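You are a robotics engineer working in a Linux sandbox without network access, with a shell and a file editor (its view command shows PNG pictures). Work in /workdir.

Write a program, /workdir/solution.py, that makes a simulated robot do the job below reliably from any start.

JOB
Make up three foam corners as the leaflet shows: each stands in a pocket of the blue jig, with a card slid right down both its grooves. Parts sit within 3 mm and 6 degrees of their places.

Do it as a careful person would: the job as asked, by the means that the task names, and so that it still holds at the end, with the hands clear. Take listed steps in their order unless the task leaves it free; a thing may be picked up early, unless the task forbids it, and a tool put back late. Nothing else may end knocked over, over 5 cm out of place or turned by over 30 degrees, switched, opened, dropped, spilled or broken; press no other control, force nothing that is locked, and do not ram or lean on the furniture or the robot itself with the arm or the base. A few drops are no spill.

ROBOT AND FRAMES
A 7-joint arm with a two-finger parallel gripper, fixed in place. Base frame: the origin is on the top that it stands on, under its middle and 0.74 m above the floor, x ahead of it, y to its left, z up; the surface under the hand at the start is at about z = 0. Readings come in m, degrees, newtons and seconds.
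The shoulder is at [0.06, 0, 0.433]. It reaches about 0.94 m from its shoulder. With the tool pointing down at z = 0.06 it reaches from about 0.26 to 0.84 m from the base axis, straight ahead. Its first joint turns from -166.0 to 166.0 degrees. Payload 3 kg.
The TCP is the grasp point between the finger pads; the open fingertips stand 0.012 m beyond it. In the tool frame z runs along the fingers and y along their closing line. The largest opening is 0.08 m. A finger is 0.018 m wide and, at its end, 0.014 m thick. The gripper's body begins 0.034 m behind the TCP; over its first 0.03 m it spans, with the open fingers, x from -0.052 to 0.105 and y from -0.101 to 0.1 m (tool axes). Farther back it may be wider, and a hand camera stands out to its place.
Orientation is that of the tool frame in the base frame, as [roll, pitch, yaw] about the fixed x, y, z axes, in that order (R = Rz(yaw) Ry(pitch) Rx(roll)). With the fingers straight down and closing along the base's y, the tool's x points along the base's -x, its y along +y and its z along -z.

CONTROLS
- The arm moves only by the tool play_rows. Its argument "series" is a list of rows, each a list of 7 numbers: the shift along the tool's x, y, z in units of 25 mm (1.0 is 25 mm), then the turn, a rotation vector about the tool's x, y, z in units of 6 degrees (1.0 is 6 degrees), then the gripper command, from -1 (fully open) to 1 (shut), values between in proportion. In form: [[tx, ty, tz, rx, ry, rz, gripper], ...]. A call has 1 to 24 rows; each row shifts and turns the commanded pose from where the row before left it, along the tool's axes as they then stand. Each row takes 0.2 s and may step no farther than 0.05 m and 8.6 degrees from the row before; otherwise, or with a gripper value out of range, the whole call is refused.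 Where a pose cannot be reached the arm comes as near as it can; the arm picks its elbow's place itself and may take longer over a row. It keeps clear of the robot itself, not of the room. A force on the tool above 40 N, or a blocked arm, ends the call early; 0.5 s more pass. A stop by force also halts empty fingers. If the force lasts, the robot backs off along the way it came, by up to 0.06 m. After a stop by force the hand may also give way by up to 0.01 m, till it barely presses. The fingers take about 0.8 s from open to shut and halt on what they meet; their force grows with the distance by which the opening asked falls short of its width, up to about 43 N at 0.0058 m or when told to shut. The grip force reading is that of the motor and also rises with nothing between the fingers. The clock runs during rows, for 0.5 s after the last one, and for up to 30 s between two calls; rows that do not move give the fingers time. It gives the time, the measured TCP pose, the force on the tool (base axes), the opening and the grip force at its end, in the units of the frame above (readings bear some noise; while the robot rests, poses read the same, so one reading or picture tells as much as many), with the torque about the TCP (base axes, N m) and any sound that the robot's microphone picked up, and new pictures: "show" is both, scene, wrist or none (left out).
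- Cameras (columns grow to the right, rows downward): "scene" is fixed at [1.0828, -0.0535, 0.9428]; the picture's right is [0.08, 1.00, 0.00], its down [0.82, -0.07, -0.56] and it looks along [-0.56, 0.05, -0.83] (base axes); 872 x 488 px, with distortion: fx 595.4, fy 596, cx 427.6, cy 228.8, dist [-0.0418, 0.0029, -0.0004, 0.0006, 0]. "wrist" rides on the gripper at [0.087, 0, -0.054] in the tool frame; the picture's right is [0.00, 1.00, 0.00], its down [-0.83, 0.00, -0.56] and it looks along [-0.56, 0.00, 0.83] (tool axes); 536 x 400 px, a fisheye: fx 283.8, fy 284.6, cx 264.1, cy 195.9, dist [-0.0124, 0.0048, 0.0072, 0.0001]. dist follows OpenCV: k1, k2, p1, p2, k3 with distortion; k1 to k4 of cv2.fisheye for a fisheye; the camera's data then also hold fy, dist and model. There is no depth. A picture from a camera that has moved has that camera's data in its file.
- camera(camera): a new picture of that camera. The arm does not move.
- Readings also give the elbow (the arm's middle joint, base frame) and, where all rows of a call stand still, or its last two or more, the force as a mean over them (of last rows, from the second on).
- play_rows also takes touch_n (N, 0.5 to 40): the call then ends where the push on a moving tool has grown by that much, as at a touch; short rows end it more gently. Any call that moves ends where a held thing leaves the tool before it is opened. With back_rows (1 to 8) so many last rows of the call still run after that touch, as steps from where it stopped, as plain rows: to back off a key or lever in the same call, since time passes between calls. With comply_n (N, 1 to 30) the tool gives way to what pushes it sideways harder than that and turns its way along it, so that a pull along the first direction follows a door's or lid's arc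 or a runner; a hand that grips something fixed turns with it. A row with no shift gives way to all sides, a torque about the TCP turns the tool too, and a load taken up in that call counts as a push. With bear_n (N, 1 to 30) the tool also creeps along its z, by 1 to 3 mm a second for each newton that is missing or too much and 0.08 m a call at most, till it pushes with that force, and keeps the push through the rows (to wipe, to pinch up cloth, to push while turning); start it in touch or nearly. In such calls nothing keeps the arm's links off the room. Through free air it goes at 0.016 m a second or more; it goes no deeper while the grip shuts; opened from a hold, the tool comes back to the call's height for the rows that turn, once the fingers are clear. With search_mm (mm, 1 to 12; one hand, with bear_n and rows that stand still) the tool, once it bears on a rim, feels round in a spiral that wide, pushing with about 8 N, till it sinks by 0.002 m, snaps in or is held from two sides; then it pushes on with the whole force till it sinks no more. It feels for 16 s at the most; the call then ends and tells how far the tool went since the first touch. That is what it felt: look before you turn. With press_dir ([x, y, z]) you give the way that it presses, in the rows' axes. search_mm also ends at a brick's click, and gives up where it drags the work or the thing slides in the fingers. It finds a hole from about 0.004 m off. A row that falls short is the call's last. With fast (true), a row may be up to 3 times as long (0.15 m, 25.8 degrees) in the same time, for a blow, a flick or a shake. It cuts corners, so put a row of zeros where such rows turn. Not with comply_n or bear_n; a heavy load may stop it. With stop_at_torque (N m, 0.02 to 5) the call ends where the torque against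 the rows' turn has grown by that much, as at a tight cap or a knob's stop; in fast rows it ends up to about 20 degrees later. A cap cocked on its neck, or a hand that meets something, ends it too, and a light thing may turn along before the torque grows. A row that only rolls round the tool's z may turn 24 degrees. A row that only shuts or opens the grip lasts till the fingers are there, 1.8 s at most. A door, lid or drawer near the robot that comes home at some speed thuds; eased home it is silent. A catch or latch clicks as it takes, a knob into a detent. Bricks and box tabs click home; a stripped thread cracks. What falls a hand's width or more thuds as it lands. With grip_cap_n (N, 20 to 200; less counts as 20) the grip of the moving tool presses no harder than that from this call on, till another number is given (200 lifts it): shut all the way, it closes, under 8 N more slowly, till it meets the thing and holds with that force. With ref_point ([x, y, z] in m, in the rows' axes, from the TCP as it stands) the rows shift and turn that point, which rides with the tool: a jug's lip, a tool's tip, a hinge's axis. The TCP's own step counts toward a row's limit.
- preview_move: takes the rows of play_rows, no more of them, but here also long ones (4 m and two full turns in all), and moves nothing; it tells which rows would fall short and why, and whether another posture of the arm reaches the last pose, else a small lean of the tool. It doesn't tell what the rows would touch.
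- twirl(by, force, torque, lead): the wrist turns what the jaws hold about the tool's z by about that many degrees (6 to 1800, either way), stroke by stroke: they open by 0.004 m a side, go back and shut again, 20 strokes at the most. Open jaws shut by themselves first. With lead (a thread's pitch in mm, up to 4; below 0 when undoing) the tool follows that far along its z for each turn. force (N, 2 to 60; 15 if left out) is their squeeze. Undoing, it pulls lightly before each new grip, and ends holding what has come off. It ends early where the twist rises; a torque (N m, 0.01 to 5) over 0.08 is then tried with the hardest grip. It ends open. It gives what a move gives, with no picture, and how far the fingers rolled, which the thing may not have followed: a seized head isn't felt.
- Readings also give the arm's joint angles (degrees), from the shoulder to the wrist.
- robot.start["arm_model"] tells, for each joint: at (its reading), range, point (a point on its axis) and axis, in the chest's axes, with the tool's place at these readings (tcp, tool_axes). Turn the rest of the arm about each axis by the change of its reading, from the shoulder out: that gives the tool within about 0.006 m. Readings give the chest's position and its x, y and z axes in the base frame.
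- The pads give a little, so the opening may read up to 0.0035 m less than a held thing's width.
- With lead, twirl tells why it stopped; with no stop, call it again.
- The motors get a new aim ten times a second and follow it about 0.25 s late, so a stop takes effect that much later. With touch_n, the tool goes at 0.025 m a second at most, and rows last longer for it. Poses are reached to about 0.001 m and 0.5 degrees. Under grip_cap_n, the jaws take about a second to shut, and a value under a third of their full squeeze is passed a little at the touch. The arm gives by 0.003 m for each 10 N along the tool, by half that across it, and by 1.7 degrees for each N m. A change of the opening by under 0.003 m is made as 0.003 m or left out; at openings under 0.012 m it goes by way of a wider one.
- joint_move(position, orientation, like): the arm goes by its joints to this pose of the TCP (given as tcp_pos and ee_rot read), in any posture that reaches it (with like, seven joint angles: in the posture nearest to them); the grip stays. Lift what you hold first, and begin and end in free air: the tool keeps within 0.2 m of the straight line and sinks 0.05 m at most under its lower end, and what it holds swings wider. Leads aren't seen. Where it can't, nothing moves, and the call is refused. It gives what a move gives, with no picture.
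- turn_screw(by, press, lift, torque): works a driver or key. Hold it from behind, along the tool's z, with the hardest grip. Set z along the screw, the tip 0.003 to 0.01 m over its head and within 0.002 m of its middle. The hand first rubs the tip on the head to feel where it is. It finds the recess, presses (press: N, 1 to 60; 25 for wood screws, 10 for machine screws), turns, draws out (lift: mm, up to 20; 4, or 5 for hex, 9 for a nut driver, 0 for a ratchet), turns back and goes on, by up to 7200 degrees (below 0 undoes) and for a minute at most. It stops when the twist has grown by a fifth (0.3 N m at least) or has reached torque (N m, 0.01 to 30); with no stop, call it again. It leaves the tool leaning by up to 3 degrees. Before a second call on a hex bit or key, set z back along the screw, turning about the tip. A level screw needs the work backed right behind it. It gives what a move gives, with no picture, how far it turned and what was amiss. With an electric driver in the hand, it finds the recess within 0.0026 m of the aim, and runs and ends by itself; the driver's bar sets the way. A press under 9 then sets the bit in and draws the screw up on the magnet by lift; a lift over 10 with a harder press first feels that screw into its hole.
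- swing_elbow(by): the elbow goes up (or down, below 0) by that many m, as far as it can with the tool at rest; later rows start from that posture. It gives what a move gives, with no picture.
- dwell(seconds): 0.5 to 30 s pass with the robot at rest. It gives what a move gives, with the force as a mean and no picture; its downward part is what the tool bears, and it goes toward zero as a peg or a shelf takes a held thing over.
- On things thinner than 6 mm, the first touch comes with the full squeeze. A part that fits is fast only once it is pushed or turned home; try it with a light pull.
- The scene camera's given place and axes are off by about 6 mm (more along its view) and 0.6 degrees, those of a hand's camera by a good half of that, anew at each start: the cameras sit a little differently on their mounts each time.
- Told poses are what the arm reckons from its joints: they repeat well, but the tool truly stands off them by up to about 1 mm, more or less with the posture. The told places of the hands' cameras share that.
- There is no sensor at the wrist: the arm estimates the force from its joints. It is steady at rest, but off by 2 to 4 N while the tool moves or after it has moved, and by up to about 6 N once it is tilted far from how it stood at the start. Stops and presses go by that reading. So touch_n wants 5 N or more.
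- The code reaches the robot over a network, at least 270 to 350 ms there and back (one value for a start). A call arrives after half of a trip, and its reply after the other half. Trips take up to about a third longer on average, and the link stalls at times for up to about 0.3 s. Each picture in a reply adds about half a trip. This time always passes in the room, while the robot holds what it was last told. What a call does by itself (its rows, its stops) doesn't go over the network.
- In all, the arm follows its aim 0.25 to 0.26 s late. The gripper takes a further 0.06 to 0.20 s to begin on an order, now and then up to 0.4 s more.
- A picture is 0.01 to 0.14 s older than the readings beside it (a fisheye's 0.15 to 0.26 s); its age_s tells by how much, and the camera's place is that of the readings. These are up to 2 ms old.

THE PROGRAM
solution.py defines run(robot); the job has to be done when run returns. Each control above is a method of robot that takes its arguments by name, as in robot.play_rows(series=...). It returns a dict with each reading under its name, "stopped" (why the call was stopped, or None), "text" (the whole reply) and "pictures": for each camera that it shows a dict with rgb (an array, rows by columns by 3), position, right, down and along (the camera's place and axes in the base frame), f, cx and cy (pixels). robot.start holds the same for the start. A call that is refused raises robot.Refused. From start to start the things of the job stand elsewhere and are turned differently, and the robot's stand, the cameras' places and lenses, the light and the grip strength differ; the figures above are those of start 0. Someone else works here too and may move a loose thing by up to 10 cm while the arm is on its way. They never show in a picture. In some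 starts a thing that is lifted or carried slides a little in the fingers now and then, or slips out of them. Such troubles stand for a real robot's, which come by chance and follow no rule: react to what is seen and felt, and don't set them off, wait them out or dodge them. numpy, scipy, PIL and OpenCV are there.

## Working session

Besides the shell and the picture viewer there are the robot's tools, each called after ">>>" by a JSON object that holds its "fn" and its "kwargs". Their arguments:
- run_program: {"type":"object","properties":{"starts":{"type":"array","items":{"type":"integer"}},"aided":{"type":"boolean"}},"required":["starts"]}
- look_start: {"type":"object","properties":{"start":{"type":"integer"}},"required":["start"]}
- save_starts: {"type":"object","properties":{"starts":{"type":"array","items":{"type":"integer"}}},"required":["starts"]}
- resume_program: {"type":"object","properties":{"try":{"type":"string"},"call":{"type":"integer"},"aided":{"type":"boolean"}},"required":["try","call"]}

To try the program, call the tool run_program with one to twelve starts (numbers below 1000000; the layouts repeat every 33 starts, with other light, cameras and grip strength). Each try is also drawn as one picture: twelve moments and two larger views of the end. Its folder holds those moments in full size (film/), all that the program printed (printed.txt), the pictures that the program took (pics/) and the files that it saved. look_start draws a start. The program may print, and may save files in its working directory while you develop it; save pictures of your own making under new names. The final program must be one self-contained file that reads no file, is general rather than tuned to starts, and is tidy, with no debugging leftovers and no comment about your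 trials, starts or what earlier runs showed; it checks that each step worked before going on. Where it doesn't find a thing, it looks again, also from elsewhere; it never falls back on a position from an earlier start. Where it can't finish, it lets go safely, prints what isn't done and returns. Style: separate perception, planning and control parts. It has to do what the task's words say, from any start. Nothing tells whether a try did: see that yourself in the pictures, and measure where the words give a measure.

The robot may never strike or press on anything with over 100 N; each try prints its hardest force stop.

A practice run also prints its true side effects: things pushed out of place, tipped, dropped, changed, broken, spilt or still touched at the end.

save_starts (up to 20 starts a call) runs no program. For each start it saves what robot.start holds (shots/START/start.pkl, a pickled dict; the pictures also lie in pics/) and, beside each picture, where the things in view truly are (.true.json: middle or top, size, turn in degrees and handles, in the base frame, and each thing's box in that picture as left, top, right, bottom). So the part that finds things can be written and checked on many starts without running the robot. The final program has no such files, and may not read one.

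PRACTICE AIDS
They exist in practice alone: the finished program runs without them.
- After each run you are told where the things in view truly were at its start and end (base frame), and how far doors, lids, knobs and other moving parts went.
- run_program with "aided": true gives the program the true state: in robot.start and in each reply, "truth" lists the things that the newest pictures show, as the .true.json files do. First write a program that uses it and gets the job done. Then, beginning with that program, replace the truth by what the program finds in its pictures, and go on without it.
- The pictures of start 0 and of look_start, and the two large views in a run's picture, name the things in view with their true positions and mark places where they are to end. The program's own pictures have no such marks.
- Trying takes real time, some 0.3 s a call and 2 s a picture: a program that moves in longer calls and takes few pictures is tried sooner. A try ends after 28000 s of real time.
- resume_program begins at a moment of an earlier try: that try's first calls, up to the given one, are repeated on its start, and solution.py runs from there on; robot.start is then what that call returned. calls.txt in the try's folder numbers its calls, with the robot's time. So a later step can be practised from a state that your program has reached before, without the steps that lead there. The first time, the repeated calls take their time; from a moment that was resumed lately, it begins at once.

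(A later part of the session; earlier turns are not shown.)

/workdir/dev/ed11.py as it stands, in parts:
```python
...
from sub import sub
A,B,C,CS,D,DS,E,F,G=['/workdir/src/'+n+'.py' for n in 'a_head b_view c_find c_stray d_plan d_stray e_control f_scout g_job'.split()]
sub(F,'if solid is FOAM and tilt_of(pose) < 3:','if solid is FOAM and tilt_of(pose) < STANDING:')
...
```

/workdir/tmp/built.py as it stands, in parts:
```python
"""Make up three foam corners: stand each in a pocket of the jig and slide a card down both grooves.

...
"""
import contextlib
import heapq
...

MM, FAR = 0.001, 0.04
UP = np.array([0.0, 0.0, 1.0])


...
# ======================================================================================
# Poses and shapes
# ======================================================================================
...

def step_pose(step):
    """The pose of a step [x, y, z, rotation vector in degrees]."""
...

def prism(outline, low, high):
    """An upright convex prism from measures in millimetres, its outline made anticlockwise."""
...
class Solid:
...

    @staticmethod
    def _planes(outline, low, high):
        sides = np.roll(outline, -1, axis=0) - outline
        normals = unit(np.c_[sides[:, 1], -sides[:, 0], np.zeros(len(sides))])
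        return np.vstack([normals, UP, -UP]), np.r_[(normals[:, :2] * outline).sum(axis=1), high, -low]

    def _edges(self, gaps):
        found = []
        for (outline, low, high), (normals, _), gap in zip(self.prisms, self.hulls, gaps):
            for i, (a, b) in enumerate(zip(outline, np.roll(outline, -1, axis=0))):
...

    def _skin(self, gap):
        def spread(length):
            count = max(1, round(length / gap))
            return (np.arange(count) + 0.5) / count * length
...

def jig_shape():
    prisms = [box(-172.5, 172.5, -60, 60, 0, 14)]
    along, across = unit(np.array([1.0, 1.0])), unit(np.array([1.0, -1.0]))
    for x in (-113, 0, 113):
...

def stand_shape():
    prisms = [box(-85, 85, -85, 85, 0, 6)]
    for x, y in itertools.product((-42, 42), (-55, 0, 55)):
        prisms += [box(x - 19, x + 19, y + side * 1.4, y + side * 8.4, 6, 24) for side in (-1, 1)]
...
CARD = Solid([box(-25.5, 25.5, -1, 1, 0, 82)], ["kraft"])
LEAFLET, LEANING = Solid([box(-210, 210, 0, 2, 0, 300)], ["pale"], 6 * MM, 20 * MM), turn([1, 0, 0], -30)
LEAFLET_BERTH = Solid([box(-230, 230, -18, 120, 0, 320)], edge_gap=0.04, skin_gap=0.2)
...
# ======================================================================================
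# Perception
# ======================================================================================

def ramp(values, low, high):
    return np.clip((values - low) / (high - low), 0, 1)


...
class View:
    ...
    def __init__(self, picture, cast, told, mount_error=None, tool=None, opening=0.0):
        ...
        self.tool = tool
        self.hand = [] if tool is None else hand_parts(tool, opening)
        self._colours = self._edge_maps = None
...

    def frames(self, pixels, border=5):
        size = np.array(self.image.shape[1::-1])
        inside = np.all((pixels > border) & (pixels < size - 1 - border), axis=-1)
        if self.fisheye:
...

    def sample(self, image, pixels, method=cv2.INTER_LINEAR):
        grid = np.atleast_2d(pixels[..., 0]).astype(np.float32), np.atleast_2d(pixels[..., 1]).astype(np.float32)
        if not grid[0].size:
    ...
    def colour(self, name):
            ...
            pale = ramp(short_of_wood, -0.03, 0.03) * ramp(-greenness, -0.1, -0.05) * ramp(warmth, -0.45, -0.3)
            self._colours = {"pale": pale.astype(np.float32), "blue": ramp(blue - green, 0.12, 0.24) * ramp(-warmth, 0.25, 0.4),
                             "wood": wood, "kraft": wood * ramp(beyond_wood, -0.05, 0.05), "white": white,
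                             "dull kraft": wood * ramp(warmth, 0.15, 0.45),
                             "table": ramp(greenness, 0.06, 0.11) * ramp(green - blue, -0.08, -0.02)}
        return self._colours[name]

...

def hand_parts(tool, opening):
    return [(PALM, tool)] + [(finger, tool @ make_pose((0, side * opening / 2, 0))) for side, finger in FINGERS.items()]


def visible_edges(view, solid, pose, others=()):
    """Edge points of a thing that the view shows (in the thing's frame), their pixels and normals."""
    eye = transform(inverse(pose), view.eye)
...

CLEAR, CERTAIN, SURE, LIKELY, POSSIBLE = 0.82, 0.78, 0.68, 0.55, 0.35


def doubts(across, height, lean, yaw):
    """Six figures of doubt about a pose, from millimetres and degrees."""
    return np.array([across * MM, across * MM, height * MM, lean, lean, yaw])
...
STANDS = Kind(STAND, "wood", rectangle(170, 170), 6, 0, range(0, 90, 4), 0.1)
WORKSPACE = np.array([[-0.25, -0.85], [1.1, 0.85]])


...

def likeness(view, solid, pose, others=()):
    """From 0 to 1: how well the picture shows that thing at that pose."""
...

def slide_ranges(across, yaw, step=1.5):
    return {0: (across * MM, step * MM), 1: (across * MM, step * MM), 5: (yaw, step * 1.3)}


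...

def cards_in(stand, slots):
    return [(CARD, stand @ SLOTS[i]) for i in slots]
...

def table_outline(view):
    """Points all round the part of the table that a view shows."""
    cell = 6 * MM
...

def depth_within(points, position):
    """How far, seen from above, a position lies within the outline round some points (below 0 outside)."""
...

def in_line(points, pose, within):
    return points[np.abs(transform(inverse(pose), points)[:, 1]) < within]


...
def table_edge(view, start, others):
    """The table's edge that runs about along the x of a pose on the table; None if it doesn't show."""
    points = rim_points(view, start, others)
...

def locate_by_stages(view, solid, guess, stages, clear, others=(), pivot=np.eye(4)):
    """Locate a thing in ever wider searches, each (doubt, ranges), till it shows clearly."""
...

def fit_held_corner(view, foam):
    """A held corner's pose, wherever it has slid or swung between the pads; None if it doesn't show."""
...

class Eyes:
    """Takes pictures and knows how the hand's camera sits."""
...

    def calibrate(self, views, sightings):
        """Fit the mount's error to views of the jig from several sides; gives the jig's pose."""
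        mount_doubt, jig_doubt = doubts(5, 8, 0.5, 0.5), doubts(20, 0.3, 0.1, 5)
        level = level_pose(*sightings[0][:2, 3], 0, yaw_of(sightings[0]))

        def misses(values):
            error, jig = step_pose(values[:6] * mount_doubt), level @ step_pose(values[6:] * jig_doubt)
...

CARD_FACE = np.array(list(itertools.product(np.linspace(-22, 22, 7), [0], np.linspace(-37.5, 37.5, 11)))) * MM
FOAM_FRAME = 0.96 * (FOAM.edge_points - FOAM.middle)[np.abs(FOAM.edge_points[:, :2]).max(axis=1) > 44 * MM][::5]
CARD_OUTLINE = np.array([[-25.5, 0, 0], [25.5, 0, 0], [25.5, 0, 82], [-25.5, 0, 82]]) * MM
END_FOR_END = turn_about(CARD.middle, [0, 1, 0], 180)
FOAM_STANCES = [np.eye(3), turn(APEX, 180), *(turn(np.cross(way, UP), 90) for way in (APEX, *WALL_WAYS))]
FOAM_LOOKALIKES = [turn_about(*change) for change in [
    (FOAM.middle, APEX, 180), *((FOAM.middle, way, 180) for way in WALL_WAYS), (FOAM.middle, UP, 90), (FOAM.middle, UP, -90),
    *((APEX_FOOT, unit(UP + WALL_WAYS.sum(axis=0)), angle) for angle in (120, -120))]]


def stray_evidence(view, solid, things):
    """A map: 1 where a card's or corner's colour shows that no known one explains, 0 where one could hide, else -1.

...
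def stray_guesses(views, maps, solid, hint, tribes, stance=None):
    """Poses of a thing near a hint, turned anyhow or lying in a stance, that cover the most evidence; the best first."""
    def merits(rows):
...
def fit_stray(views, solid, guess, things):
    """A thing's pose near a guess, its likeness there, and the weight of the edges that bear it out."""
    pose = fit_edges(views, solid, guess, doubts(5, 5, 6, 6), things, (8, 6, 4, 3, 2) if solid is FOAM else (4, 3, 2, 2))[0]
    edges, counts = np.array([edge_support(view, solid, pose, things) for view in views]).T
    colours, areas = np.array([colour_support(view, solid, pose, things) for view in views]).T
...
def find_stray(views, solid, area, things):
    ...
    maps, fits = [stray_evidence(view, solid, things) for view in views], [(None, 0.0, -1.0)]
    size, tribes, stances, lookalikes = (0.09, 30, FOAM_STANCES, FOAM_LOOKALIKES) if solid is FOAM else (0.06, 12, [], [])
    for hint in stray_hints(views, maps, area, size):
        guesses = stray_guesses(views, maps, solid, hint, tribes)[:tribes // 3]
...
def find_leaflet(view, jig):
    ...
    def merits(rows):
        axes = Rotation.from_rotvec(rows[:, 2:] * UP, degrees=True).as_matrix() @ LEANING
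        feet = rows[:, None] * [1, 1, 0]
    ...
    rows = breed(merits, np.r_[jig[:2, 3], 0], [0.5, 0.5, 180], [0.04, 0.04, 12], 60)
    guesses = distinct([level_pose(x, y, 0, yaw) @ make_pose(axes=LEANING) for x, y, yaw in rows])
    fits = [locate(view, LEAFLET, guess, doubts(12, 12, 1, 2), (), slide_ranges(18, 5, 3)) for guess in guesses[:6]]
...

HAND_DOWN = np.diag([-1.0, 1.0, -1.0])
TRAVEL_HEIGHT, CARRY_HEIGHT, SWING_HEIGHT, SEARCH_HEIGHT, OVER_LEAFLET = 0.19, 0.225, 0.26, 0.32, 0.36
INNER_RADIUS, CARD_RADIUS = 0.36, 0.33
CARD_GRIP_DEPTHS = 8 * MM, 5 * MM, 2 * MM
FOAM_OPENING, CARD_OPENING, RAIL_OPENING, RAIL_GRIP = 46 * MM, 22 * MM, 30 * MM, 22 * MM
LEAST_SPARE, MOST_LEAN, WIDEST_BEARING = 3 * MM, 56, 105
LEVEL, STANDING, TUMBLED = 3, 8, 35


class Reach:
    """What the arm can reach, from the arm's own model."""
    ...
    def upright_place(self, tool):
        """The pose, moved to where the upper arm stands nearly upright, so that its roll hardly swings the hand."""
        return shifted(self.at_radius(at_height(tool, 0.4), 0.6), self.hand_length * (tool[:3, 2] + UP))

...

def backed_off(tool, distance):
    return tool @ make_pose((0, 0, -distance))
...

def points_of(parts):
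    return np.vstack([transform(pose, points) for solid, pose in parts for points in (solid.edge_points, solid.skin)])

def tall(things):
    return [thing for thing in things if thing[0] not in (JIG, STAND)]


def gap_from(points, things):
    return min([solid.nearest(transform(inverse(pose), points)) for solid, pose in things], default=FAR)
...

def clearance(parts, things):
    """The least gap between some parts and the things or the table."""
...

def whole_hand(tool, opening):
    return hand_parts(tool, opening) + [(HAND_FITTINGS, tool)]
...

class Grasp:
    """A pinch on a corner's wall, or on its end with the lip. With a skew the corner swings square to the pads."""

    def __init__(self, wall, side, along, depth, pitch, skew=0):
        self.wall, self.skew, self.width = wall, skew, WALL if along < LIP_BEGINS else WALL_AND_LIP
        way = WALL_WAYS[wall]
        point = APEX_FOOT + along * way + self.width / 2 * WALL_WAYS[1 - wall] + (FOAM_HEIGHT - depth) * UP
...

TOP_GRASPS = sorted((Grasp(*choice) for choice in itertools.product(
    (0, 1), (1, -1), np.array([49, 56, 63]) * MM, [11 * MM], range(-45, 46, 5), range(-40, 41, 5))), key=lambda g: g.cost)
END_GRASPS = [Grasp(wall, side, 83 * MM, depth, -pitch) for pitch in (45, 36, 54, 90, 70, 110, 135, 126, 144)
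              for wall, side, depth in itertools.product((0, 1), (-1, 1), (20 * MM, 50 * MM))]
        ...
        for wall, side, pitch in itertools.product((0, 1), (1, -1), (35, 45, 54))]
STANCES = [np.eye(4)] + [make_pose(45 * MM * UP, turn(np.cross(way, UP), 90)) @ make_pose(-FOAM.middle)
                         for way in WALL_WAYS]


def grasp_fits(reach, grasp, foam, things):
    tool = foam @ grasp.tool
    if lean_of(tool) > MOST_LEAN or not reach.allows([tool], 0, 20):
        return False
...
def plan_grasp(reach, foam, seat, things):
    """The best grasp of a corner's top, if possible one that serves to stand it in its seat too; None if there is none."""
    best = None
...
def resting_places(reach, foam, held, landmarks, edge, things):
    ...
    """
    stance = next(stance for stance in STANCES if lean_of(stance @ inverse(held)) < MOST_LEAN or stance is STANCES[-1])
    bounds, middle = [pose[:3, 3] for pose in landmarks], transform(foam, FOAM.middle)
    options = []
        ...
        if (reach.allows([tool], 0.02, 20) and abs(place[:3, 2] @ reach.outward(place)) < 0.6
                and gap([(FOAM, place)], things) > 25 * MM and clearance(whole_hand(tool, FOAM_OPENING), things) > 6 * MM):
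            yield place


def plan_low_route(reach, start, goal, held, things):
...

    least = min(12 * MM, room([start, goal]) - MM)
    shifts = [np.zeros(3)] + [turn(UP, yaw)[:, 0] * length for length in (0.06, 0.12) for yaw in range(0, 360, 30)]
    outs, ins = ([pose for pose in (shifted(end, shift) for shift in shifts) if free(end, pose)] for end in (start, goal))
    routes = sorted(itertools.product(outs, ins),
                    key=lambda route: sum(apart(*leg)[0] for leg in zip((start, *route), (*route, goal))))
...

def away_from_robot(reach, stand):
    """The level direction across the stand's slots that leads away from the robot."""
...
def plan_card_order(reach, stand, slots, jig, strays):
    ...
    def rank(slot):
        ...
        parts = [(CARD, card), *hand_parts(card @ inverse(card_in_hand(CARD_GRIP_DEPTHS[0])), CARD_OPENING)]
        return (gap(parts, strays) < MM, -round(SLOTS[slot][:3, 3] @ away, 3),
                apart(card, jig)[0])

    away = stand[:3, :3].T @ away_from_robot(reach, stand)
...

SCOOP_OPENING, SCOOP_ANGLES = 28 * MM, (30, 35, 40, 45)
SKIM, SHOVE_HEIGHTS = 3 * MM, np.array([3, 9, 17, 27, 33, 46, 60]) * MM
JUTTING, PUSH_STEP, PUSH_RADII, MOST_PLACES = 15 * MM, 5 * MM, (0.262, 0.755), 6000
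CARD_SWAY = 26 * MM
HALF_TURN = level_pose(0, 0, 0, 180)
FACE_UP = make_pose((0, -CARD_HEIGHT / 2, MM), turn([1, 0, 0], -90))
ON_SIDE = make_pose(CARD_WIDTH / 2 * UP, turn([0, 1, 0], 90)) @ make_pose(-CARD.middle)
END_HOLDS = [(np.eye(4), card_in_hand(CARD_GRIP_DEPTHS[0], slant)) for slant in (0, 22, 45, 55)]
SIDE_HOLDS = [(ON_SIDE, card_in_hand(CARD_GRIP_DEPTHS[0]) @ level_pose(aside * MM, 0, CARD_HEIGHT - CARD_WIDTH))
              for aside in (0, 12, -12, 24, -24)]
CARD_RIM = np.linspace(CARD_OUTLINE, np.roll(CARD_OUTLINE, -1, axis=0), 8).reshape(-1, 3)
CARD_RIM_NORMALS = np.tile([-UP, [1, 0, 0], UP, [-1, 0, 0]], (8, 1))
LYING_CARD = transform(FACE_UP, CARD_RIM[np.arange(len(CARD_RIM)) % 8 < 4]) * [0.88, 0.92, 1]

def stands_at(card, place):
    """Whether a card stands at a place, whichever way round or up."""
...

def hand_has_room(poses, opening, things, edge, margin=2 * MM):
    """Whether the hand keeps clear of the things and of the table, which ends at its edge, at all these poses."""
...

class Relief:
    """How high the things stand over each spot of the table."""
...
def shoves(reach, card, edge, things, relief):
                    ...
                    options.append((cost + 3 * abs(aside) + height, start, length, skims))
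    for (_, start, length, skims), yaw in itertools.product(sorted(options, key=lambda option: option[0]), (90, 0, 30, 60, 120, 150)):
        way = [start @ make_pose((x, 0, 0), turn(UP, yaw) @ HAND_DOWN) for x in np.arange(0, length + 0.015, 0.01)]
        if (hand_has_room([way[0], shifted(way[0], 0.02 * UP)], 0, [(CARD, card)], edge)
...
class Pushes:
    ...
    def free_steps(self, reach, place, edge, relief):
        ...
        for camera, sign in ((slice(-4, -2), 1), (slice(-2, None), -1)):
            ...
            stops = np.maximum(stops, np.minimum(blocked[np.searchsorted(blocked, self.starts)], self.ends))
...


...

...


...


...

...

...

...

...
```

```bash
cd /workdir && cat > tmp/ed25.py <<'EOF'
exec(open('/workdir/dev/sub.py').read())
import re
def cut(path, name):
    """remove a top-level def and return it"""
    s = open(path).read(); m = re.search(r'^def %s\(.*?\n\n\n' % name, s, re.S | re.M); assert m, name
    open(path, 'w').write(s[:m.start()] + s[m.end():]); return m.group(0)
def rule(title): return '# ---- %s %s\n' % (title, '-' * (80 - len(title)))
def head(title): return '# ' + '=' * 86 + '\n# ' + title + '\n# ' + '=' * 86 + '\n'
A, B, C, CS, D, DS, E, F, G = ['src/%s.py' % n for n in 'a_head b_view c_find c_stray d_plan d_stray e_control f_scout g_job'.split()]

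# ---------- geometry
pose_helpers = ''.join(cut(p, n) for p, n in ((D, 'backed_off'), (D, 'at_height')))
more_pose = ''.join(cut(p, n) for p, n in ((F, 'levelled'), (F, 'around'), (C, 'hull_of'), (C, 'depth_within')))
parts = ''.join(cut(p, n) for p, n in ((C, 'placed'), (C, 'cards_in'), (B, 'hand_parts'), (D, 'whole_hand'), (D, 'tall'), (D, 'points_of'),
                                       (D, 'gap_from'), (D, 'gap'), (D, 'lowest'), (D, 'clearance'), (DS, 'footing')))
between(A, '"""Make up', 'import contextlib', '''"""Make up three foam corners: stand each in a pocket of the jig and slide a card down both its grooves.

The parts of this file, each of which builds on those before it:
  Geometry     poses, and the shapes of the things and of the hand
  Perception   finds the things by fitting those shapes to the edges and colours in pictures
  Planning     works out grips, ways and places without moving the robot
  Control      moves the arm and takes pictures
  Tracking     looks about and keeps what is known of where the things are
  The job      its steps, each with a check of its outcome, and what to do after a setback

Lengths are in metres and angles in degrees. A pose is a 4 x 4 matrix, in the base frame unless said otherwise.
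A thing or part is a pair (shape, pose). A foam corner is called "foam" in names, to tell it from a shape's corners.
"""
''')
sub(A, '''MM, FAR = 0.001, 0.04
UP = np.array([0.0, 0.0, 1.0])
''', '''MM = 0.001
UP = np.array([0.0, 0.0, 1.0])
''', head('Poses and shapes') + '\n', head('Geometry') + '\n' + rule('Poses') + '\n',
'def step_pose(step):', pose_helpers + 'def step_pose(step):',
'def prism(outline', more_pose + rule('Shapes') + '''
FAR = 0.04  # gaps wider than this aren't told apart


def prism(outline''',
'''    def _edges(self, gaps):
''', '''    def _edges(self, gaps):
        """Points along the outer edges, the ways of those edges, and the normals of the two faces at each."""
''', '''    def _skin(self, gap):
''', '''    def _skin(self, gap):
        """Points over the outer faces, their normals, and the prisms that they belong to."""
''', '''def jig_shape():
''', '''def jig_shape():
    """Origin under the middle; a blue plate with three fences round each pocket."""
''', '''def stand_shape():
''', '''def stand_shape():
    """Origin under the middle; a plate with a pair of rails for each card."""
''')
between(A, 'LEAFLET, LEANING =', None, '''LEAFLET = Solid([box(-210, 210, 0, 2, 0, 300)], ["pale"], 6 * MM, 20 * MM)
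LEAFLET_BERTH = Solid([box(-230, 230, -18, 120, 0, 320)], edge_gap=0.04, skin_gap=0.2)
FINGERS = {side: finger_shape(side) for side in (-1, 1)}
PALM = Solid([box(-21, 21, -101, 101, -60, -34), box(-32, 32, -103, 103, -125, -60)], edge_gap=8 * MM)
HAND_FITTINGS = Solid([box(-52, -20, -20, 20, -95, -50), box(72, 116, -20, 20, -90, -42),
                       box(30, 75, -10, 10, -112, -62), box(-55, 55, -55, 55, -270, -125)], edge_gap=8 * MM)
ROBOT_BODY = [(Solid([box(-150, 150, -220, 220, 0, 106)], edge_gap=0.2, skin_gap=0.2), np.eye(4))]

FINGERTIP = 12 * MM  # how far the fingers reach beyond the grasp point
RAIL_HEIGHT = 18 * MM
FOAM_HEIGHT, CARD_HEIGHT, CARD_WIDTH = 100 * MM, 82 * MM, 51 * MM
WALL, WALL_AND_LIP = 20 * MM, 29.5 * MM  # a wall's thickness, and the same at its end
LIP_BEGINS = 76 * MM  # from the apex along a wall
APEX_FOOT = np.array([-45, 45, 0]) * MM
APEX = unit(APEX_FOOT)
WALL_WAYS = np.array([[1.0, 0, 0], [0, -1.0, 0]])
CARD_OUTLINE = np.array([[-25.5, 0, 0], [25.5, 0, 0], [25.5, 0, 82], [-25.5, 0, 82]]) * MM
LEAFLET_LEAN = turn([1, 0, 0], -30)
WORKSPACE = np.array([[-0.25, -0.85], [1.1, 0.85]])

# Where a corner stands in the jig's frame, and a card in a corner's and in the stand's frame.
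POCKETS = [level_pose((x + 3.1) * MM, -3.1 * MM, 14 * MM) for x in (-113, 0, 113)]
GROOVES = [level_pose(12 * MM, 22.6 * MM, 18 * MM), level_pose(-22.6 * MM, -12 * MM, 18 * MM, 90)]
SLOTS = [level_pose(x * MM, y * MM, 6 * MM) for x, y in itertools.product((-42, 42), (-55, 0, 55))]


''' + rule('Shapes at poses') + '\n' + parts[:-1])
sub(A, '''def tall(things):
''', '''def tall(things):
    """The things that reach higher than a carried corner's underside."""
''', '''def around(pose, radius):
''', '''def around(pose, radius):
    """A square area of the table: its least and its greatest x and y."""
''', '''def levelled(pose):
''', '''def levelled(pose):
    """The level pose on the table under a pose."""
''', '''def hand_parts(tool, opening):
    return [(PALM, tool)] + [(finger, tool @ make_pose((0, side * opening / 2, 0))) for side, finger in FINGERS.items()]
''', '''def hand_parts(tool, opening):
    """The parts of the hand that its camera can see."""
    fingers = [(finger, tool @ make_pose((0, side * opening / 2, 0))) for side, finger in FINGERS.items()]
    return [(PALM, tool), *fingers]
''')

# ---------- perception
sub(B, head('Perception') + '\n', head('Perception') + '\n' + rule('Pictures') + '\n',
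'''            self._colours = {"pale": pale.astype(np.float32), "blue": ramp(blue - green, 0.12, 0.24) * ramp(-warmth, 0.25, 0.4),
                             "wood": wood, "kraft": wood * ramp(beyond_wood, -0.05, 0.05), "white": white,
                             "dull kraft": wood * ramp(warmth, 0.15, 0.45),
                             "table": ramp(greenness, 0.06, 0.11) * ramp(green - blue, -0.08, -0.02)}
''', '''            self._colours = {"white": white, "pale": pale.astype(np.float32), "wood": wood,
                             "kraft": wood * ramp(beyond_wood, -0.05, 0.05),
                             "dull kraft": wood * ramp(warmth, 0.15, 0.45),
                             "blue": ramp(blue - green, 0.12, 0.24) * ramp(-warmth, 0.25, 0.4),
                             "table": ramp(greenness, 0.06, 0.11) * ramp(green - blue, -0.08, -0.02)}
''', '''def ramp(values, low, high):
''', '''def ramp(values, low, high):
    """0 up to the low bound, 1 from the high bound on, and in proportion between."""
''', '''    def frames(self, pixels, border=5):
''', '''    def frames(self, pixels, border=5):
        """Which pixels lie within the picture."""
''', '''    def sample(self, image, pixels, method=cv2.INTER_LINEAR):
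''', '''    @staticmethod
    def sample(image, pixels, method=cv2.INTER_LINEAR):
        """An image's values at pixels that needn't be whole numbers."""
''', 'def visible_edges(', rule('Fitting a shape to a picture') + '\ndef visible_edges(')
locate_stages = cut(C, 'locate_by_stages')
s = open(C).read()
eyes = s[s.index('class Eyes:'):]
between(C, 'class Eyes:', None, '')
s = open(C).read(); open(C, 'w').write(s.rstrip('\n') + '\n\n')
fitting = ''.join(cut(C, n) for n in ('doubts', 'slide_ranges', 'likeness', 'locate')) + locate_stages
s = open(B).read(); open(B, 'w').write(s.rstrip('\n') + '\n\n\n' + fitting + '''def fit_mount(views, sightings):
    """The jig's pose and the error of the camera's mount, from views of the jig from several sides."""
    mount_doubt, jig_doubt = doubts(5, 8, 0.5, 0.5), doubts(20, 0.3, 0.1, 5)
    level = levelled(sightings[0])

    def misses(values):
        error, jig = step_pose(values[:6] * mount_doubt), level @ step_pose(values[6:] * jig_doubt)
        return np.concatenate([step_between(jig, view.told @ error @ inverse(view.pose) @ seen)
                               / doubts(0.7, 1, 0.5, 0.3) for view, seen in zip(views, sightings)] + [values])

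    values = least_squares(misses, np.zeros(12), loss="soft_l1").x
    for view in views:
        view.pose = view.told @ step_pose(values[:6] * mount_doubt)
    guess = level @ step_pose(values[6:] * jig_doubt)
    return fit_edges(views, JIG, guess, jig_doubt, mount_doubt=mount_doubt, prior=level)

''')
sub(B, rule('Fitting a shape to a picture') + '\n', rule('Fitting a shape to a picture') + '''
CLEAR, CERTAIN, SURE, LIKELY, POSSIBLE = 0.82, 0.78, 0.68, 0.55, 0.35  # grades of likeness


''', '''def slide_ranges(across, yaw, step=1.5):
''', '''def slide_ranges(across, yaw, step=1.5):
    """Ranges of a search in which a thing slides and turns on the table, from millimetres and degrees."""
''')
sub(C, '''
CLEAR, CERTAIN, SURE, LIKELY, POSSIBLE = 0.82, 0.78, 0.68, 0.55, 0.35


''', '\n' + rule('Things that stand upright') + '\n', 'WORKSPACE = np.array([[-0.25, -0.85], [1.1, 0.85]])\n', '',
'def table_outline(', rule("The table's edge") + '\ndef table_outline(',
'def fit_held_corner(', rule('Parts in the hand and in the jig') + '''
# A held card's near low, near top and far top corner, as the hand's camera sees it.
CARD_TIP, CARD_SHOULDER, CARD_HEEL = np.array([[25.5, 0, 3.5], [25.5, 0, 82], [-24.5, 0, 82]]) * MM


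def fit_held_corner(''', '''def in_line(points, pose, within):
''', '''def in_line(points, pose, within):
    """The points that lie near the x axis of a pose."""
''')
between(CS, '\n\nCARD_FACE', 'def stray_evidence', '\n' + rule('Parts that have fallen, and the leaflet') + '''
CARD_FACE = np.array(list(itertools.product(np.linspace(-22, 22, 7), [0], np.linspace(-37.5, 37.5, 11)))) * MM
FOAM_FRAME = 0.96 * (FOAM.edge_points - FOAM.middle)[np.abs(FOAM.edge_points[:, :2]).max(axis=1) > 44 * MM][::5]

# The ways in which a corner can come to rest, and the turns after which it looks much as before.
FOAM_STANCES = [np.eye(3), turn(APEX, 180), *(turn(np.cross(way, UP), 90) for way in (APEX, *WALL_WAYS))]
FOAM_LOOKALIKES = [*(turn_about(FOAM.middle, way, 180) for way in (APEX, *WALL_WAYS)),
                   *(turn_about(FOAM.middle, UP, angle) for angle in (90, -90)),
                   *(turn_about(APEX_FOOT, unit(UP + WALL_WAYS.sum(axis=0)), angle) for angle in (120, -120))]


''')
sub(CS, '''    """Poses of a thing near a hint, turned anyhow or lying in a stance, that cover the most evidence; the best first."""''',
'''    """Poses near a hint, turned anyhow or lying in a stance, that cover the most evidence; the best first."""''',
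'''    pose = fit_edges(views, solid, guess, doubts(5, 5, 6, 6), things, (8, 6, 4, 3, 2) if solid is FOAM else (4, 3, 2, 2))[0]
''', '''    spans = (8, 6, 4, 3, 2) if solid is FOAM else (4, 3, 2, 2)
    pose = fit_edges(views, solid, guess, doubts(5, 5, 6, 6), things, spans)[0]
''', '''    size, tribes, stances, lookalikes = (0.09, 30, FOAM_STANCES, FOAM_LOOKALIKES) if solid is FOAM else (0.06, 12, [], [])
''', '''    size, tribes = (0.09, 30) if solid is FOAM else (0.06, 12)
    stances, lookalikes = (FOAM_STANCES, FOAM_LOOKALIKES) if solid is FOAM else ([], [])
''', '.as_matrix() @ LEANING', '.as_matrix() @ LEAFLET_LEAN', 'axes=LEANING', 'axes=LEAFLET_LEAN')
s = open(CS).read(); open(CS, 'w').write(s.rstrip('\n') + '\n\n')

# ---------- planning
between(D, 'HAND_DOWN =', 'class Reach', rule("The arm's reach and its ways") + '''
HAND_DOWN = np.diag([-1.0, 1.0, -1.0])
TRAVEL_HEIGHT, CARRY_HEIGHT, SWING_HEIGHT, SEARCH_HEIGHT, OVER_LEAFLET = 0.19, 0.225, 0.26, 0.32, 0.36
INNER_RADIUS, CARD_RADIUS = 0.36, 0.33  # how near to the robot's axis the hand travels, and takes a card
LEAST_SPARE, MOST_LEAN, WIDEST_BEARING = 3 * MM, 56, 105
FOAM_OPENING, CARD_OPENING, RAIL_OPENING = 46 * MM, 22 * MM, 30 * MM


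''')
hand_has_room = cut(DS, 'hand_has_room')
sub(D, 'class Grasp:', hand_has_room + rule('Corners') + '''
LEVEL, STANDING, TUMBLED = 3, 8, 35  # grades of tilt


class Grasp:''', 'def away_from_robot(', rule('Cards and their stand') + '''
CARD_GRIP_DEPTHS = 8 * MM, 5 * MM, 2 * MM
RAIL_GRIP = 22 * MM


def away_from_robot(''',
'''    """A pinch on a corner's wall, or on its end with the lip. With a skew the corner swings square to the pads."""
''', '''    """A pinch on a corner's wall, or on its end with the lip. With a skew the corner swings square to the pads.

    It knows the tool's pose in the corner's frame, and the corner's in the tool's frame once it is held.
    """
''',
'''TOP_GRASPS = sorted((Grasp(*choice) for choice in itertools.product(
    (0, 1), (1, -1), np.array([49, 56, 63]) * MM, [11 * MM], range(-45, 46, 5), range(-40, 41, 5))), key=lambda g: g.cost)
''', '''# Grasps for a corner that stands, for one that has tumbled, and for one that stands almost out of reach.
TOP_GRASPS = sorted((Grasp(wall, side, along * MM, 11 * MM, pitch, skew)
                     for wall, side, along in itertools.product((0, 1), (1, -1), (49, 56, 63))
                     for pitch in range(-45, 46, 5) for skew in range(-40, 41, 5)), key=lambda grasp: grasp.cost)
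''', 'STANCES = [np.eye(4)] + [make_pose(45 * MM * UP, turn(np.cross(way, UP), 90)) @ make_pose(-FOAM.middle)\n                         for way in WALL_WAYS]',
'RESTS = [np.eye(4), *(make_pose(45 * MM * UP, turn(np.cross(way, UP), 90)) @ make_pose(-FOAM.middle)\n                      for way in WALL_WAYS)]',
'''    stance = next(stance for stance in STANCES if lean_of(stance @ inverse(held)) < MOST_LEAN or stance is STANCES[-1])
''', '''    stance = next((stance for stance in RESTS if lean_of(stance @ inverse(held)) < MOST_LEAN), RESTS[-1])
''', '''def grasp_fits(reach, grasp, foam, things):
''', '''def grasp_fits(reach, grasp, foam, things):
    """Whether the arm reaches a grasp, and the hand has room on its way in and after the pinch."""
''', '''    """The best grasp of a corner's top, if possible one that serves to stand it in its seat too; None if there is none."""''',
'''    """The best grasp of a corner's top, if possible one that also serves to seat it; None if there is none."""''',
'''                and gap([(FOAM, place)], things) > 25 * MM and clearance(whole_hand(tool, FOAM_OPENING), things) > 6 * MM):
''', '''                and gap([(FOAM, place)], things) > 25 * MM
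                and clearance(whole_hand(tool, FOAM_OPENING), things) > 6 * MM):
''', '''    least = min(12 * MM, room([start, goal]) - MM)
    shifts = [np.zeros(3)] + [turn(UP, yaw)[:, 0] * length for length in (0.06, 0.12) for yaw in range(0, 360, 30)]
    outs, ins = ([pose for pose in (shifted(end, shift) for shift in shifts) if free(end, pose)] for end in (start, goal))
''', '''    def exits(end):
        shifts = [turn(UP, yaw)[:, 0] * length for length in (0.06, 0.12) for yaw in range(0, 360, 30)]
        return [pose for pose in (shifted(end, shift) for shift in [0.0, *shifts]) if free(end, pose)]

    least = min(12 * MM, room([start, goal]) - MM)
    outs, ins = exits(start), exits(goal)
''', '''        return (gap(parts, strays) < MM, -round(SLOTS[slot][:3, 3] @ away, 3),
                apart(card, jig)[0])
''', '''        return gap(parts, strays) < MM, -round(SLOTS[slot][:3, 3] @ away, 3), apart(card, jig)[0]
''')
s = open(D).read(); open(D, 'w').write(s.rstrip('\n') + '\n\n')
between(DS, '\n\nSCOOP_OPENING', 'def stands_at', '\n' + rule('Taking up a stray card') + '''
SCOOP_OPENING, SCOOP_ANGLES = 28 * MM, (30, 35, 40, 45)
HALF_TURN = level_pose(0, 0, 0, 180)
END_FOR_END = turn_about(CARD.middle, [0, 1, 0], 180)
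FACE_UP = make_pose((0, -CARD_HEIGHT / 2, MM), turn([1, 0, 0], -90))
ON_SIDE = make_pose(CARD_WIDTH / 2 * UP, turn([0, 1, 0], 90)) @ make_pose(-CARD.middle)
END_HOLDS = [(np.eye(4), card_in_hand(CARD_GRIP_DEPTHS[0], slant)) for slant in (0, 22, 45, 55)]
SIDE_HOLDS = [(ON_SIDE, card_in_hand(CARD_GRIP_DEPTHS[0]) @ level_pose(aside * MM, 0, CARD_HEIGHT - CARD_WIDTH))
              for aside in (0, 12, -12, 24, -24)]


''')
sub(DS, 'class Relief:', rule('Pushing a stray card to where it can be taken up') + '''
SKIM = 3 * MM  # fingertips planned so high over a surface are let down till they touch it
SHOVE_HEIGHTS = np.array([3, 9, 17, 27, 33, 46, 60]) * MM
JUTTING = 15 * MM  # a card whose middle lies nearer than this to the table's edge juts over it
PUSH_STEP, PUSH_RADII, MOST_PLACES = 5 * MM, (0.262, 0.755), 6000
CARD_SWAY = 26 * MM  # a push this far off its middle turns a card as much as it slides it
CARD_RIM = np.linspace(CARD_OUTLINE, np.roll(CARD_OUTLINE, -1, axis=0), 8).reshape(-1, 3)
CARD_RIM_NORMALS = np.tile([-UP, [1, 0, 0], UP, [-1, 0, 0]], (8, 1))
LYING_CARD = transform(FACE_UP, CARD_RIM[np.arange(len(CARD_RIM)) % 8 < 4]) * [0.88, 0.92, 1]


class Relief:''',
'''    for (_, start, length, skims), yaw in itertools.product(sorted(options, key=lambda option: option[0]), (90, 0, 30, 60, 120, 150)):
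''', '''    options.sort(key=lambda option: option[0])
    for (_, start, length, skims), yaw in itertools.product(options, (90, 0, 30, 60, 120, 150)):
''', '''            blocked = np.r_[np.flatnonzero(~(free & clear[:, camera].all(axis=1) & (sign * towards_stop < 0.8))), len(free)]
''', '''            possible = free & clear[:, camera].all(axis=1) & (sign * towards_stop < 0.8)
            blocked = np.r_[np.flatnonzero(~possible), len(free)]
''', '''    return (abs(place[:3, 1] @ edge.pose[:3, 1]) > 0.75 and edge.span[0] + 0.04 < edge.along(place) < edge.span[1] - 0.04
''', '''    return (abs(place[:3, 1] @ edge.pose[:3, 1]) > 0.75
            and edge.span[0] + 0.04 < edge.along(place) < edge.span[1] - 0.04
''', '''HINGE, HOOK, SADDLE_OPENING = np.array([14.75, -14.75, 0]) * MM, np.array([-9, 9, 92]) * MM, 66 * MM
''', rule('Righting a corner that lies like a roof, with its apex up') + '''
HINGE = np.array([14.75, -14.75, 0]) * MM  # the middle of the floor's edge that it tips over
HOOK = np.array([-9, 9, 92]) * MM  # where the fingers lift it
SADDLE_OPENING = 66 * MM
''')
s = open(DS).read(); open(DS, 'w').write(s.rstrip('\n') + '\n\n')

# ---------- control
sub(E, '''FOAM_SQUEEZE, CARD_SQUEEZE, TOUCH = 25, 200, 8
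''', '''FOAM_SQUEEZE, CARD_SQUEEZE, TOUCH = 25, 200, 8  # newtons; 200 leaves the grip without a cap
''', '''    def _rows(self, poses):
''', '''    def _call(self, control, **arguments):
        try:
            return control(**arguments)
        except self.robot.Refused as refusal:
            raise Trouble(f"the robot refused a call ({refusal})") from None

    def _rows(self, poses):
''', '''            try:
                self._read(self.robot.play_rows(series=self._rows(part), **options))
            except self.robot.Refused as refusal:
                raise Trouble(f"the arm refused a move ({refusal})") from None
''', '''            self._read(self._call(self.robot.play_rows, series=self._rows(part), **options))
''', 'self.robot.preview_move(series=rows)["text"]', 'self._call(self.robot.preview_move, series=rows)["text"]',
'self._read(self.robot.swing_elbow(by=0.3))', 'self._read(self._call(self.robot.swing_elbow, by=0.3))',
'''            self.move(pose)
        self.raise_elbow()
''', '''            self.move(pose)
        with contextlib.suppress(Trouble):
            self.raise_elbow()
''', '''    def raise_elbow(self):
''', '''    def raise_elbow(self):
        """Swing the elbow back up where it has sunk to one side."""
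''')
eyes = eyes[:eyes.index('    def calibrate(')] + '''    def calibrate(self, views, sightings):
        """Learn the mount's error from views of the jig from several sides; gives the jig's pose."""
        jig, self.mount_error = fit_mount(views, sightings)
        return jig

'''
s = open(E).read(); open(E, 'w').write(s.rstrip('\n') + '\n\n\n' + eyes)

# ---------- tracking
sub(F, '\n\n' + head('Keeping track of the things'), '\n' + head('Tracking'),
'''PLACE_TOLERANCE, TURN_TOLERANCE, HEIGHT_TOLERANCE = 2.0 * MM, 3.5, 2.5 * MM
''', '''PLACE_TOLERANCE, TURN_TOLERANCE, HEIGHT_TOLERANCE = 2.0 * MM, 3.5, 2.5 * MM  # a little tighter than the job's
''', '''        self.jig = self.stand = self.stand_home = self.edge = None
        self.obstacles, self.loose, self.vacated, self.strays, self.seated, self.faced = [], [], [], [], {}, set()
        self.lost_at = {FOAM: [], CARD: []}
        self.stocked = set(range(len(SLOTS)))
''', '''        self.jig = self.stand = self.stand_home = self.edge = None
        self.obstacles = []  # things that only have to be kept clear of
        self.loose = []  # poses of the corners that stand ready
        self.vacated = []  # poses from which corners were taken
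        self.seated = {}  # the pose of the corner in each filled pocket
        self.stocked = set(range(len(SLOTS)))  # slots that hold a card
        self.faced = set()  # pairs (pocket, groove) that hold a card
        self.strays = []  # fallen parts that have been found
        self.lost_at = {FOAM: [], CARD: []}  # where such parts were last known to be
''', '''        return find_things(view, STANDS, area, self.world.apart_from_stand(), load=cards_in(np.eye(4), self.world.stocked))
''', '''        cards = cards_in(np.eye(4), self.world.stocked)
        return find_things(view, STANDS, area, self.world.apart_from_stand(), load=cards)
''', '''        """Look round a place, from more and more sides, for a card or corner that has gone astray; None if none shows."""''',
'''        """Look round a place, from more and more sides, for a stray card or corner; None if none shows."""''',
'''        known = [(np.linalg.norm((transform(pose, solid.middle) - place[:3, 3])[:2]), pose) for pose in world.lying(solid)]
''', '''        known = [(np.linalg.norm((transform(pose, solid.middle) - place[:3, 3])[:2]), pose)
                 for pose in world.lying(solid)]
''', '''    def missing(self, solid):
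''', '''    def missing(self, solid):
        """Whether such a part is astray and hasn't been found."""
''', '''    def apart_from_stand(self):
''', '''    def apart_from_stand(self):
        """The known things without the stand and the cards."""
''')
s = open(F).read(); open(F, 'w').write(s.rstrip('\n') + '\n')

# ---------- job
between(G, 'SETBACKS, STEPS', 'class Job', '''SETBACKS, STEPS, STRAY_MOVES = 6, 30, 10  # how many of each are borne before the robot goes on to something else
OVER_NEIGHBOURS, OVER_FENCES = 112 * MM, 24 * MM  # heights of a held corner over its place
LOW_CARRY = 58 * MM  # height of a carried corner over the table
CARD_HOVER, CARD_LIFT, CARD_RELEASE = 0.115, 0.178, 0.129  # heights of the tool
FIRM_CARD, ONE_CARD = 1.05 * MM, 2.5 * MM  # between these openings the pads have one card well in hand
LEAST_OPENING = {FOAM: 10 * MM, CARD: 0.05 * MM, STAND: 6 * MM}


''')
sub(G, '''        """Repeat a step till it has nothing left to do, from a safe height after a setback; gives whether it got so far."""
''', '''        """Repeat a step till it has nothing left to do, backing off after setbacks; gives whether it got so far.

        A picture or a plan with nothing in it to fit counts as a setback too.
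        """
''', 'except Trouble as trouble:\n                print', 'except (Trouble, ValueError) as trouble:\n                print',
'''    def withdraw(self):
''', '''    def withdraw(self):
        """Note what the fingers have lost, and rise to a safe height."""
''', '''        """Slide the empty stand by a slot's rails to the first goal that the hand has room for; gives whether any had."""''',
'''        """Slide the empty stand by a slot's rails to the first goal with room for the hand; gives whether any had."""''',
'''        """Push a stray card on in a direction that hasn't proved futile, if there is a way to; gives whether there was."""''',
'''        """Push a stray card on, in no direction that has proved futile; gives whether there was a way to."""''',
'''    def tip_corner(self, way):
''', '''    def tip_corner(self, way):
        """Slip the shut fingers under the ridge of a corner that lies like a roof, and tip it onto its floor."""
''', '''    def either_way_round(self, place):
        """A place for the held card, turned the way round that suits the wrist."""
        return max((place @ level_pose(0, 0, 0, flip) for flip in (0, 180)),
                   key=lambda pose: self.reach.roll_spare(self.tool_for(pose)))

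''', '', '''        way = inverse(world.seated[pocket]) @ self.either_way_round(world.seated[pocket] @ GROOVES[groove])
''', '''        way = max((GROOVES[groove], GROOVES[groove] @ HALF_TURN),
                  key=lambda pose: self.reach.roll_spare(self.tool_for(world.seated[pocket] @ pose)))
''', '''                    return self.release()
''', '''                    self.release()
                    return
''', '''    def empty_hand(self):
        if self.held is FOAM:
            self.rest_corner()
        elif self.held is CARD:
            self.return_card()
''', '''    def empty_hand(self):
        """Put a held part where it can be taken anew."""
        if self.held is FOAM:
            self.rest_corner()
        elif self.held is CARD:
            self.return_card()

    def let_go(self):
        """Lower a held part onto the roomiest of the places that corners were taken from, and open the fingers."""
        if self.held is None:
            return
        place = max(self.world.vacated, key=lambda pose: gap([(FOAM, pose)], self.world.things()))
        self.arm.travel(self.reach.within(make_pose([*place[:2, 3], CARRY_HEIGHT], self.arm.aim[:3, :3])))
        self.arm.feel(shifted(self.arm.aim, -lowest(self.held, self.arm.aim @ self.in_hand) * UP))
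        self.release()
''', '''            if not self.insist(self.empty_hand):
                undone.append("the hand still holds a part")
''', '''            if not (self.insist(self.empty_hand) or self.insist(self.let_go)):
                undone.append("the hand still holds a part")
''', '''        """Lift the first loose corner that can be gripped, or bring one to where or how it can be."""
        world = self.world
        for foam in self.scout.find_corners():
            if grasp := self.choose_grasp(foam, seat):
                return self.lift_corner(foam, grasp)
            if tilt_of(foam) < TUMBLED and (nip := self.first_fitting(NIPS, foam)):
                return self.tug_corner(foam, nip)
            if lies_like_a_roof(foam):
                if (way := plan_tipping(self.reach, foam, world.edge, world.things(foam))) and self.arm.reaches(way[1]):
                    return self.tip_corner(way)
                if way := plan_saddle(self.reach, foam, world.edge, world.things(foam)):
                    return self.steer_corner(foam, way)
        raise DeadEnd("no loose corner can be gripped")
''', '''        """Lift the first loose corner that can be gripped, or bring one to where or how it can be."""
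        for foam in self.scout.find_corners():
            roof, surroundings = lies_like_a_roof(foam), (self.world.edge, self.world.things(foam))
            if grasp := self.choose_grasp(foam, seat):
                self.lift_corner(foam, grasp)
            elif tilt_of(foam) < TUMBLED and (nip := self.first_fitting(NIPS, foam)):
                self.tug_corner(foam, nip)
            elif roof and (way := plan_tipping(self.reach, foam, *surroundings)) and self.arm.reaches(way[1]):
                self.tip_corner(way)
            elif roof and (way := plan_saddle(self.reach, foam, *surroundings)):
                self.steer_corner(foam, way)
            else:
                continue
            return
        raise DeadEnd("no loose corner can be gripped")
''', '''    def choose_grasp(self, foam, seat):
''', '''    def choose_grasp(self, foam, seat):
        """A grasp of a corner's top or, if it isn't level, of a wall's end; None if none fits."""
''', '''    def confirm_stand(self, view, load=()):
''', '''    def confirm_stand(self, view, load=()):
        """Check the stand's place in a view; where it isn't there, find it anew."""
''', '''    def free_slot(self, in_hand, *but):
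''', '''    def free_slot(self, in_hand, *but):
        """An empty slot for a card that is held so, and the card's pose in the stand's frame; None if there is none."""
''', '''    def take(self, solid, in_hand):
''', '''    def take(self, solid, in_hand):
        """Pinch a thing, which then lies at that pose in the tool's frame."""
''')
EOF
python3 tmp/ed25.py && python3 dev/lint.py && dev/build.sh && python3 -c "
exec(open('/workdir/dev/lib.py').read()); print('ok')"
```

```text
UNUSED ['run']
DUP set()
NODOC ['merits', 'merits', 'line_up', 'line_up']
TIGHT 41 turn(axis, degrees):
TIGHT 307 placed(pose, parts):
TIGHT 363 ramp(values, low, hi
TIGHT 657 Kind:
TIGHT 768 table_outline(view):
2815 lines
2927 solution.py
ok
```

```bash
cd /workdir && python3 - <<'EOF'
exec(open('/workdir/dev/sub.py').read())
sub('src/g_job.py', '''        place = max(self.world.vacated, key=lambda pose: gap([(FOAM, pose)], self.world.things()))
''', '''        place = max(self.world.vacated, key=lambda pose: gap([(FOAM, pose)], self.world.things()), default=self.arm.aim)
''')
EOF
python3 dev/lint.py | head -3; dev/build.sh; grep -n -B3 -A2 -E '^# (----|====)' solution.py | grep -v '^--$' | cut -c1-70 | awk -F'[-:]' '{print}' | grep -c '' ; grep -n -E '^# (----|[A-Z][a-z]+( job)?$)' solution.py | cut -c1-80; time python3 dev/ttumble.py 2>&1 | tail -4
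```

```text
UNUSED ['run']
DUP set()
NODOC ['merits', 'merits', 'line_up', 'line_up']
2927 solution.py
132
38:# Geometry
41:# ---- Poses ----------------------------------------------------------------
138:# ---- Shapes --------------------------------------------------------------
307:# ---- Shapes at poses -----------------------------------------------------
360:# Perception
363:# ---- Pictures ------------------------------------------------------------
491:# ---- Fitting a shape to a picture ----------------------------------------
657:# ---- Things that stand upright -------------------------------------------
768:# ---- The table's edge ----------------------------------------------------
840:# ---- Parts in the hand and in the jig ------------------------------------
930:# ---- Parts that have fallen, and the leaflet -----------------------------
1074:# Planning
1077:# ---- The arm's reach and its ways ---------------------------------------
1224:# ---- Corners ------------------------------------------------------------
1359:# ---- Cards and their stand ----------------------------------------------
1444:# ---- Taking up a stray card ---------------------------------------------
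1514:# ---- Pushing a stray card to where it can be taken up -------------------
1731:# ---- Righting a corner that lies like a roof, with its apex up ----------
1783:# Control
1934:# Tracking
2237:# The job
2818:# ---- development tracing
31 22 [10, 11, 12] tilt 10 merit 0.93 (array([-0.22,  0.11, -0.43]), 10) 5.7s
31 23 [10, 11, 12] tilt 0 merit 0.87 (array([ 2.28, -1.48,  0.61]), 0) 5.4s
29 15 [39, 40, 41] tilt 90 merit 0.93 (array([ 3.63, -0.61, -0.53]), 90) 5.6s
39 23 [52, 53, 54] tilt 0 merit 0.82 (array([ 1.88,  0.02, -0.09]), 0) 5.4s
real	1m42.044s
user	1m41.130s
sys	0m1.876s
```

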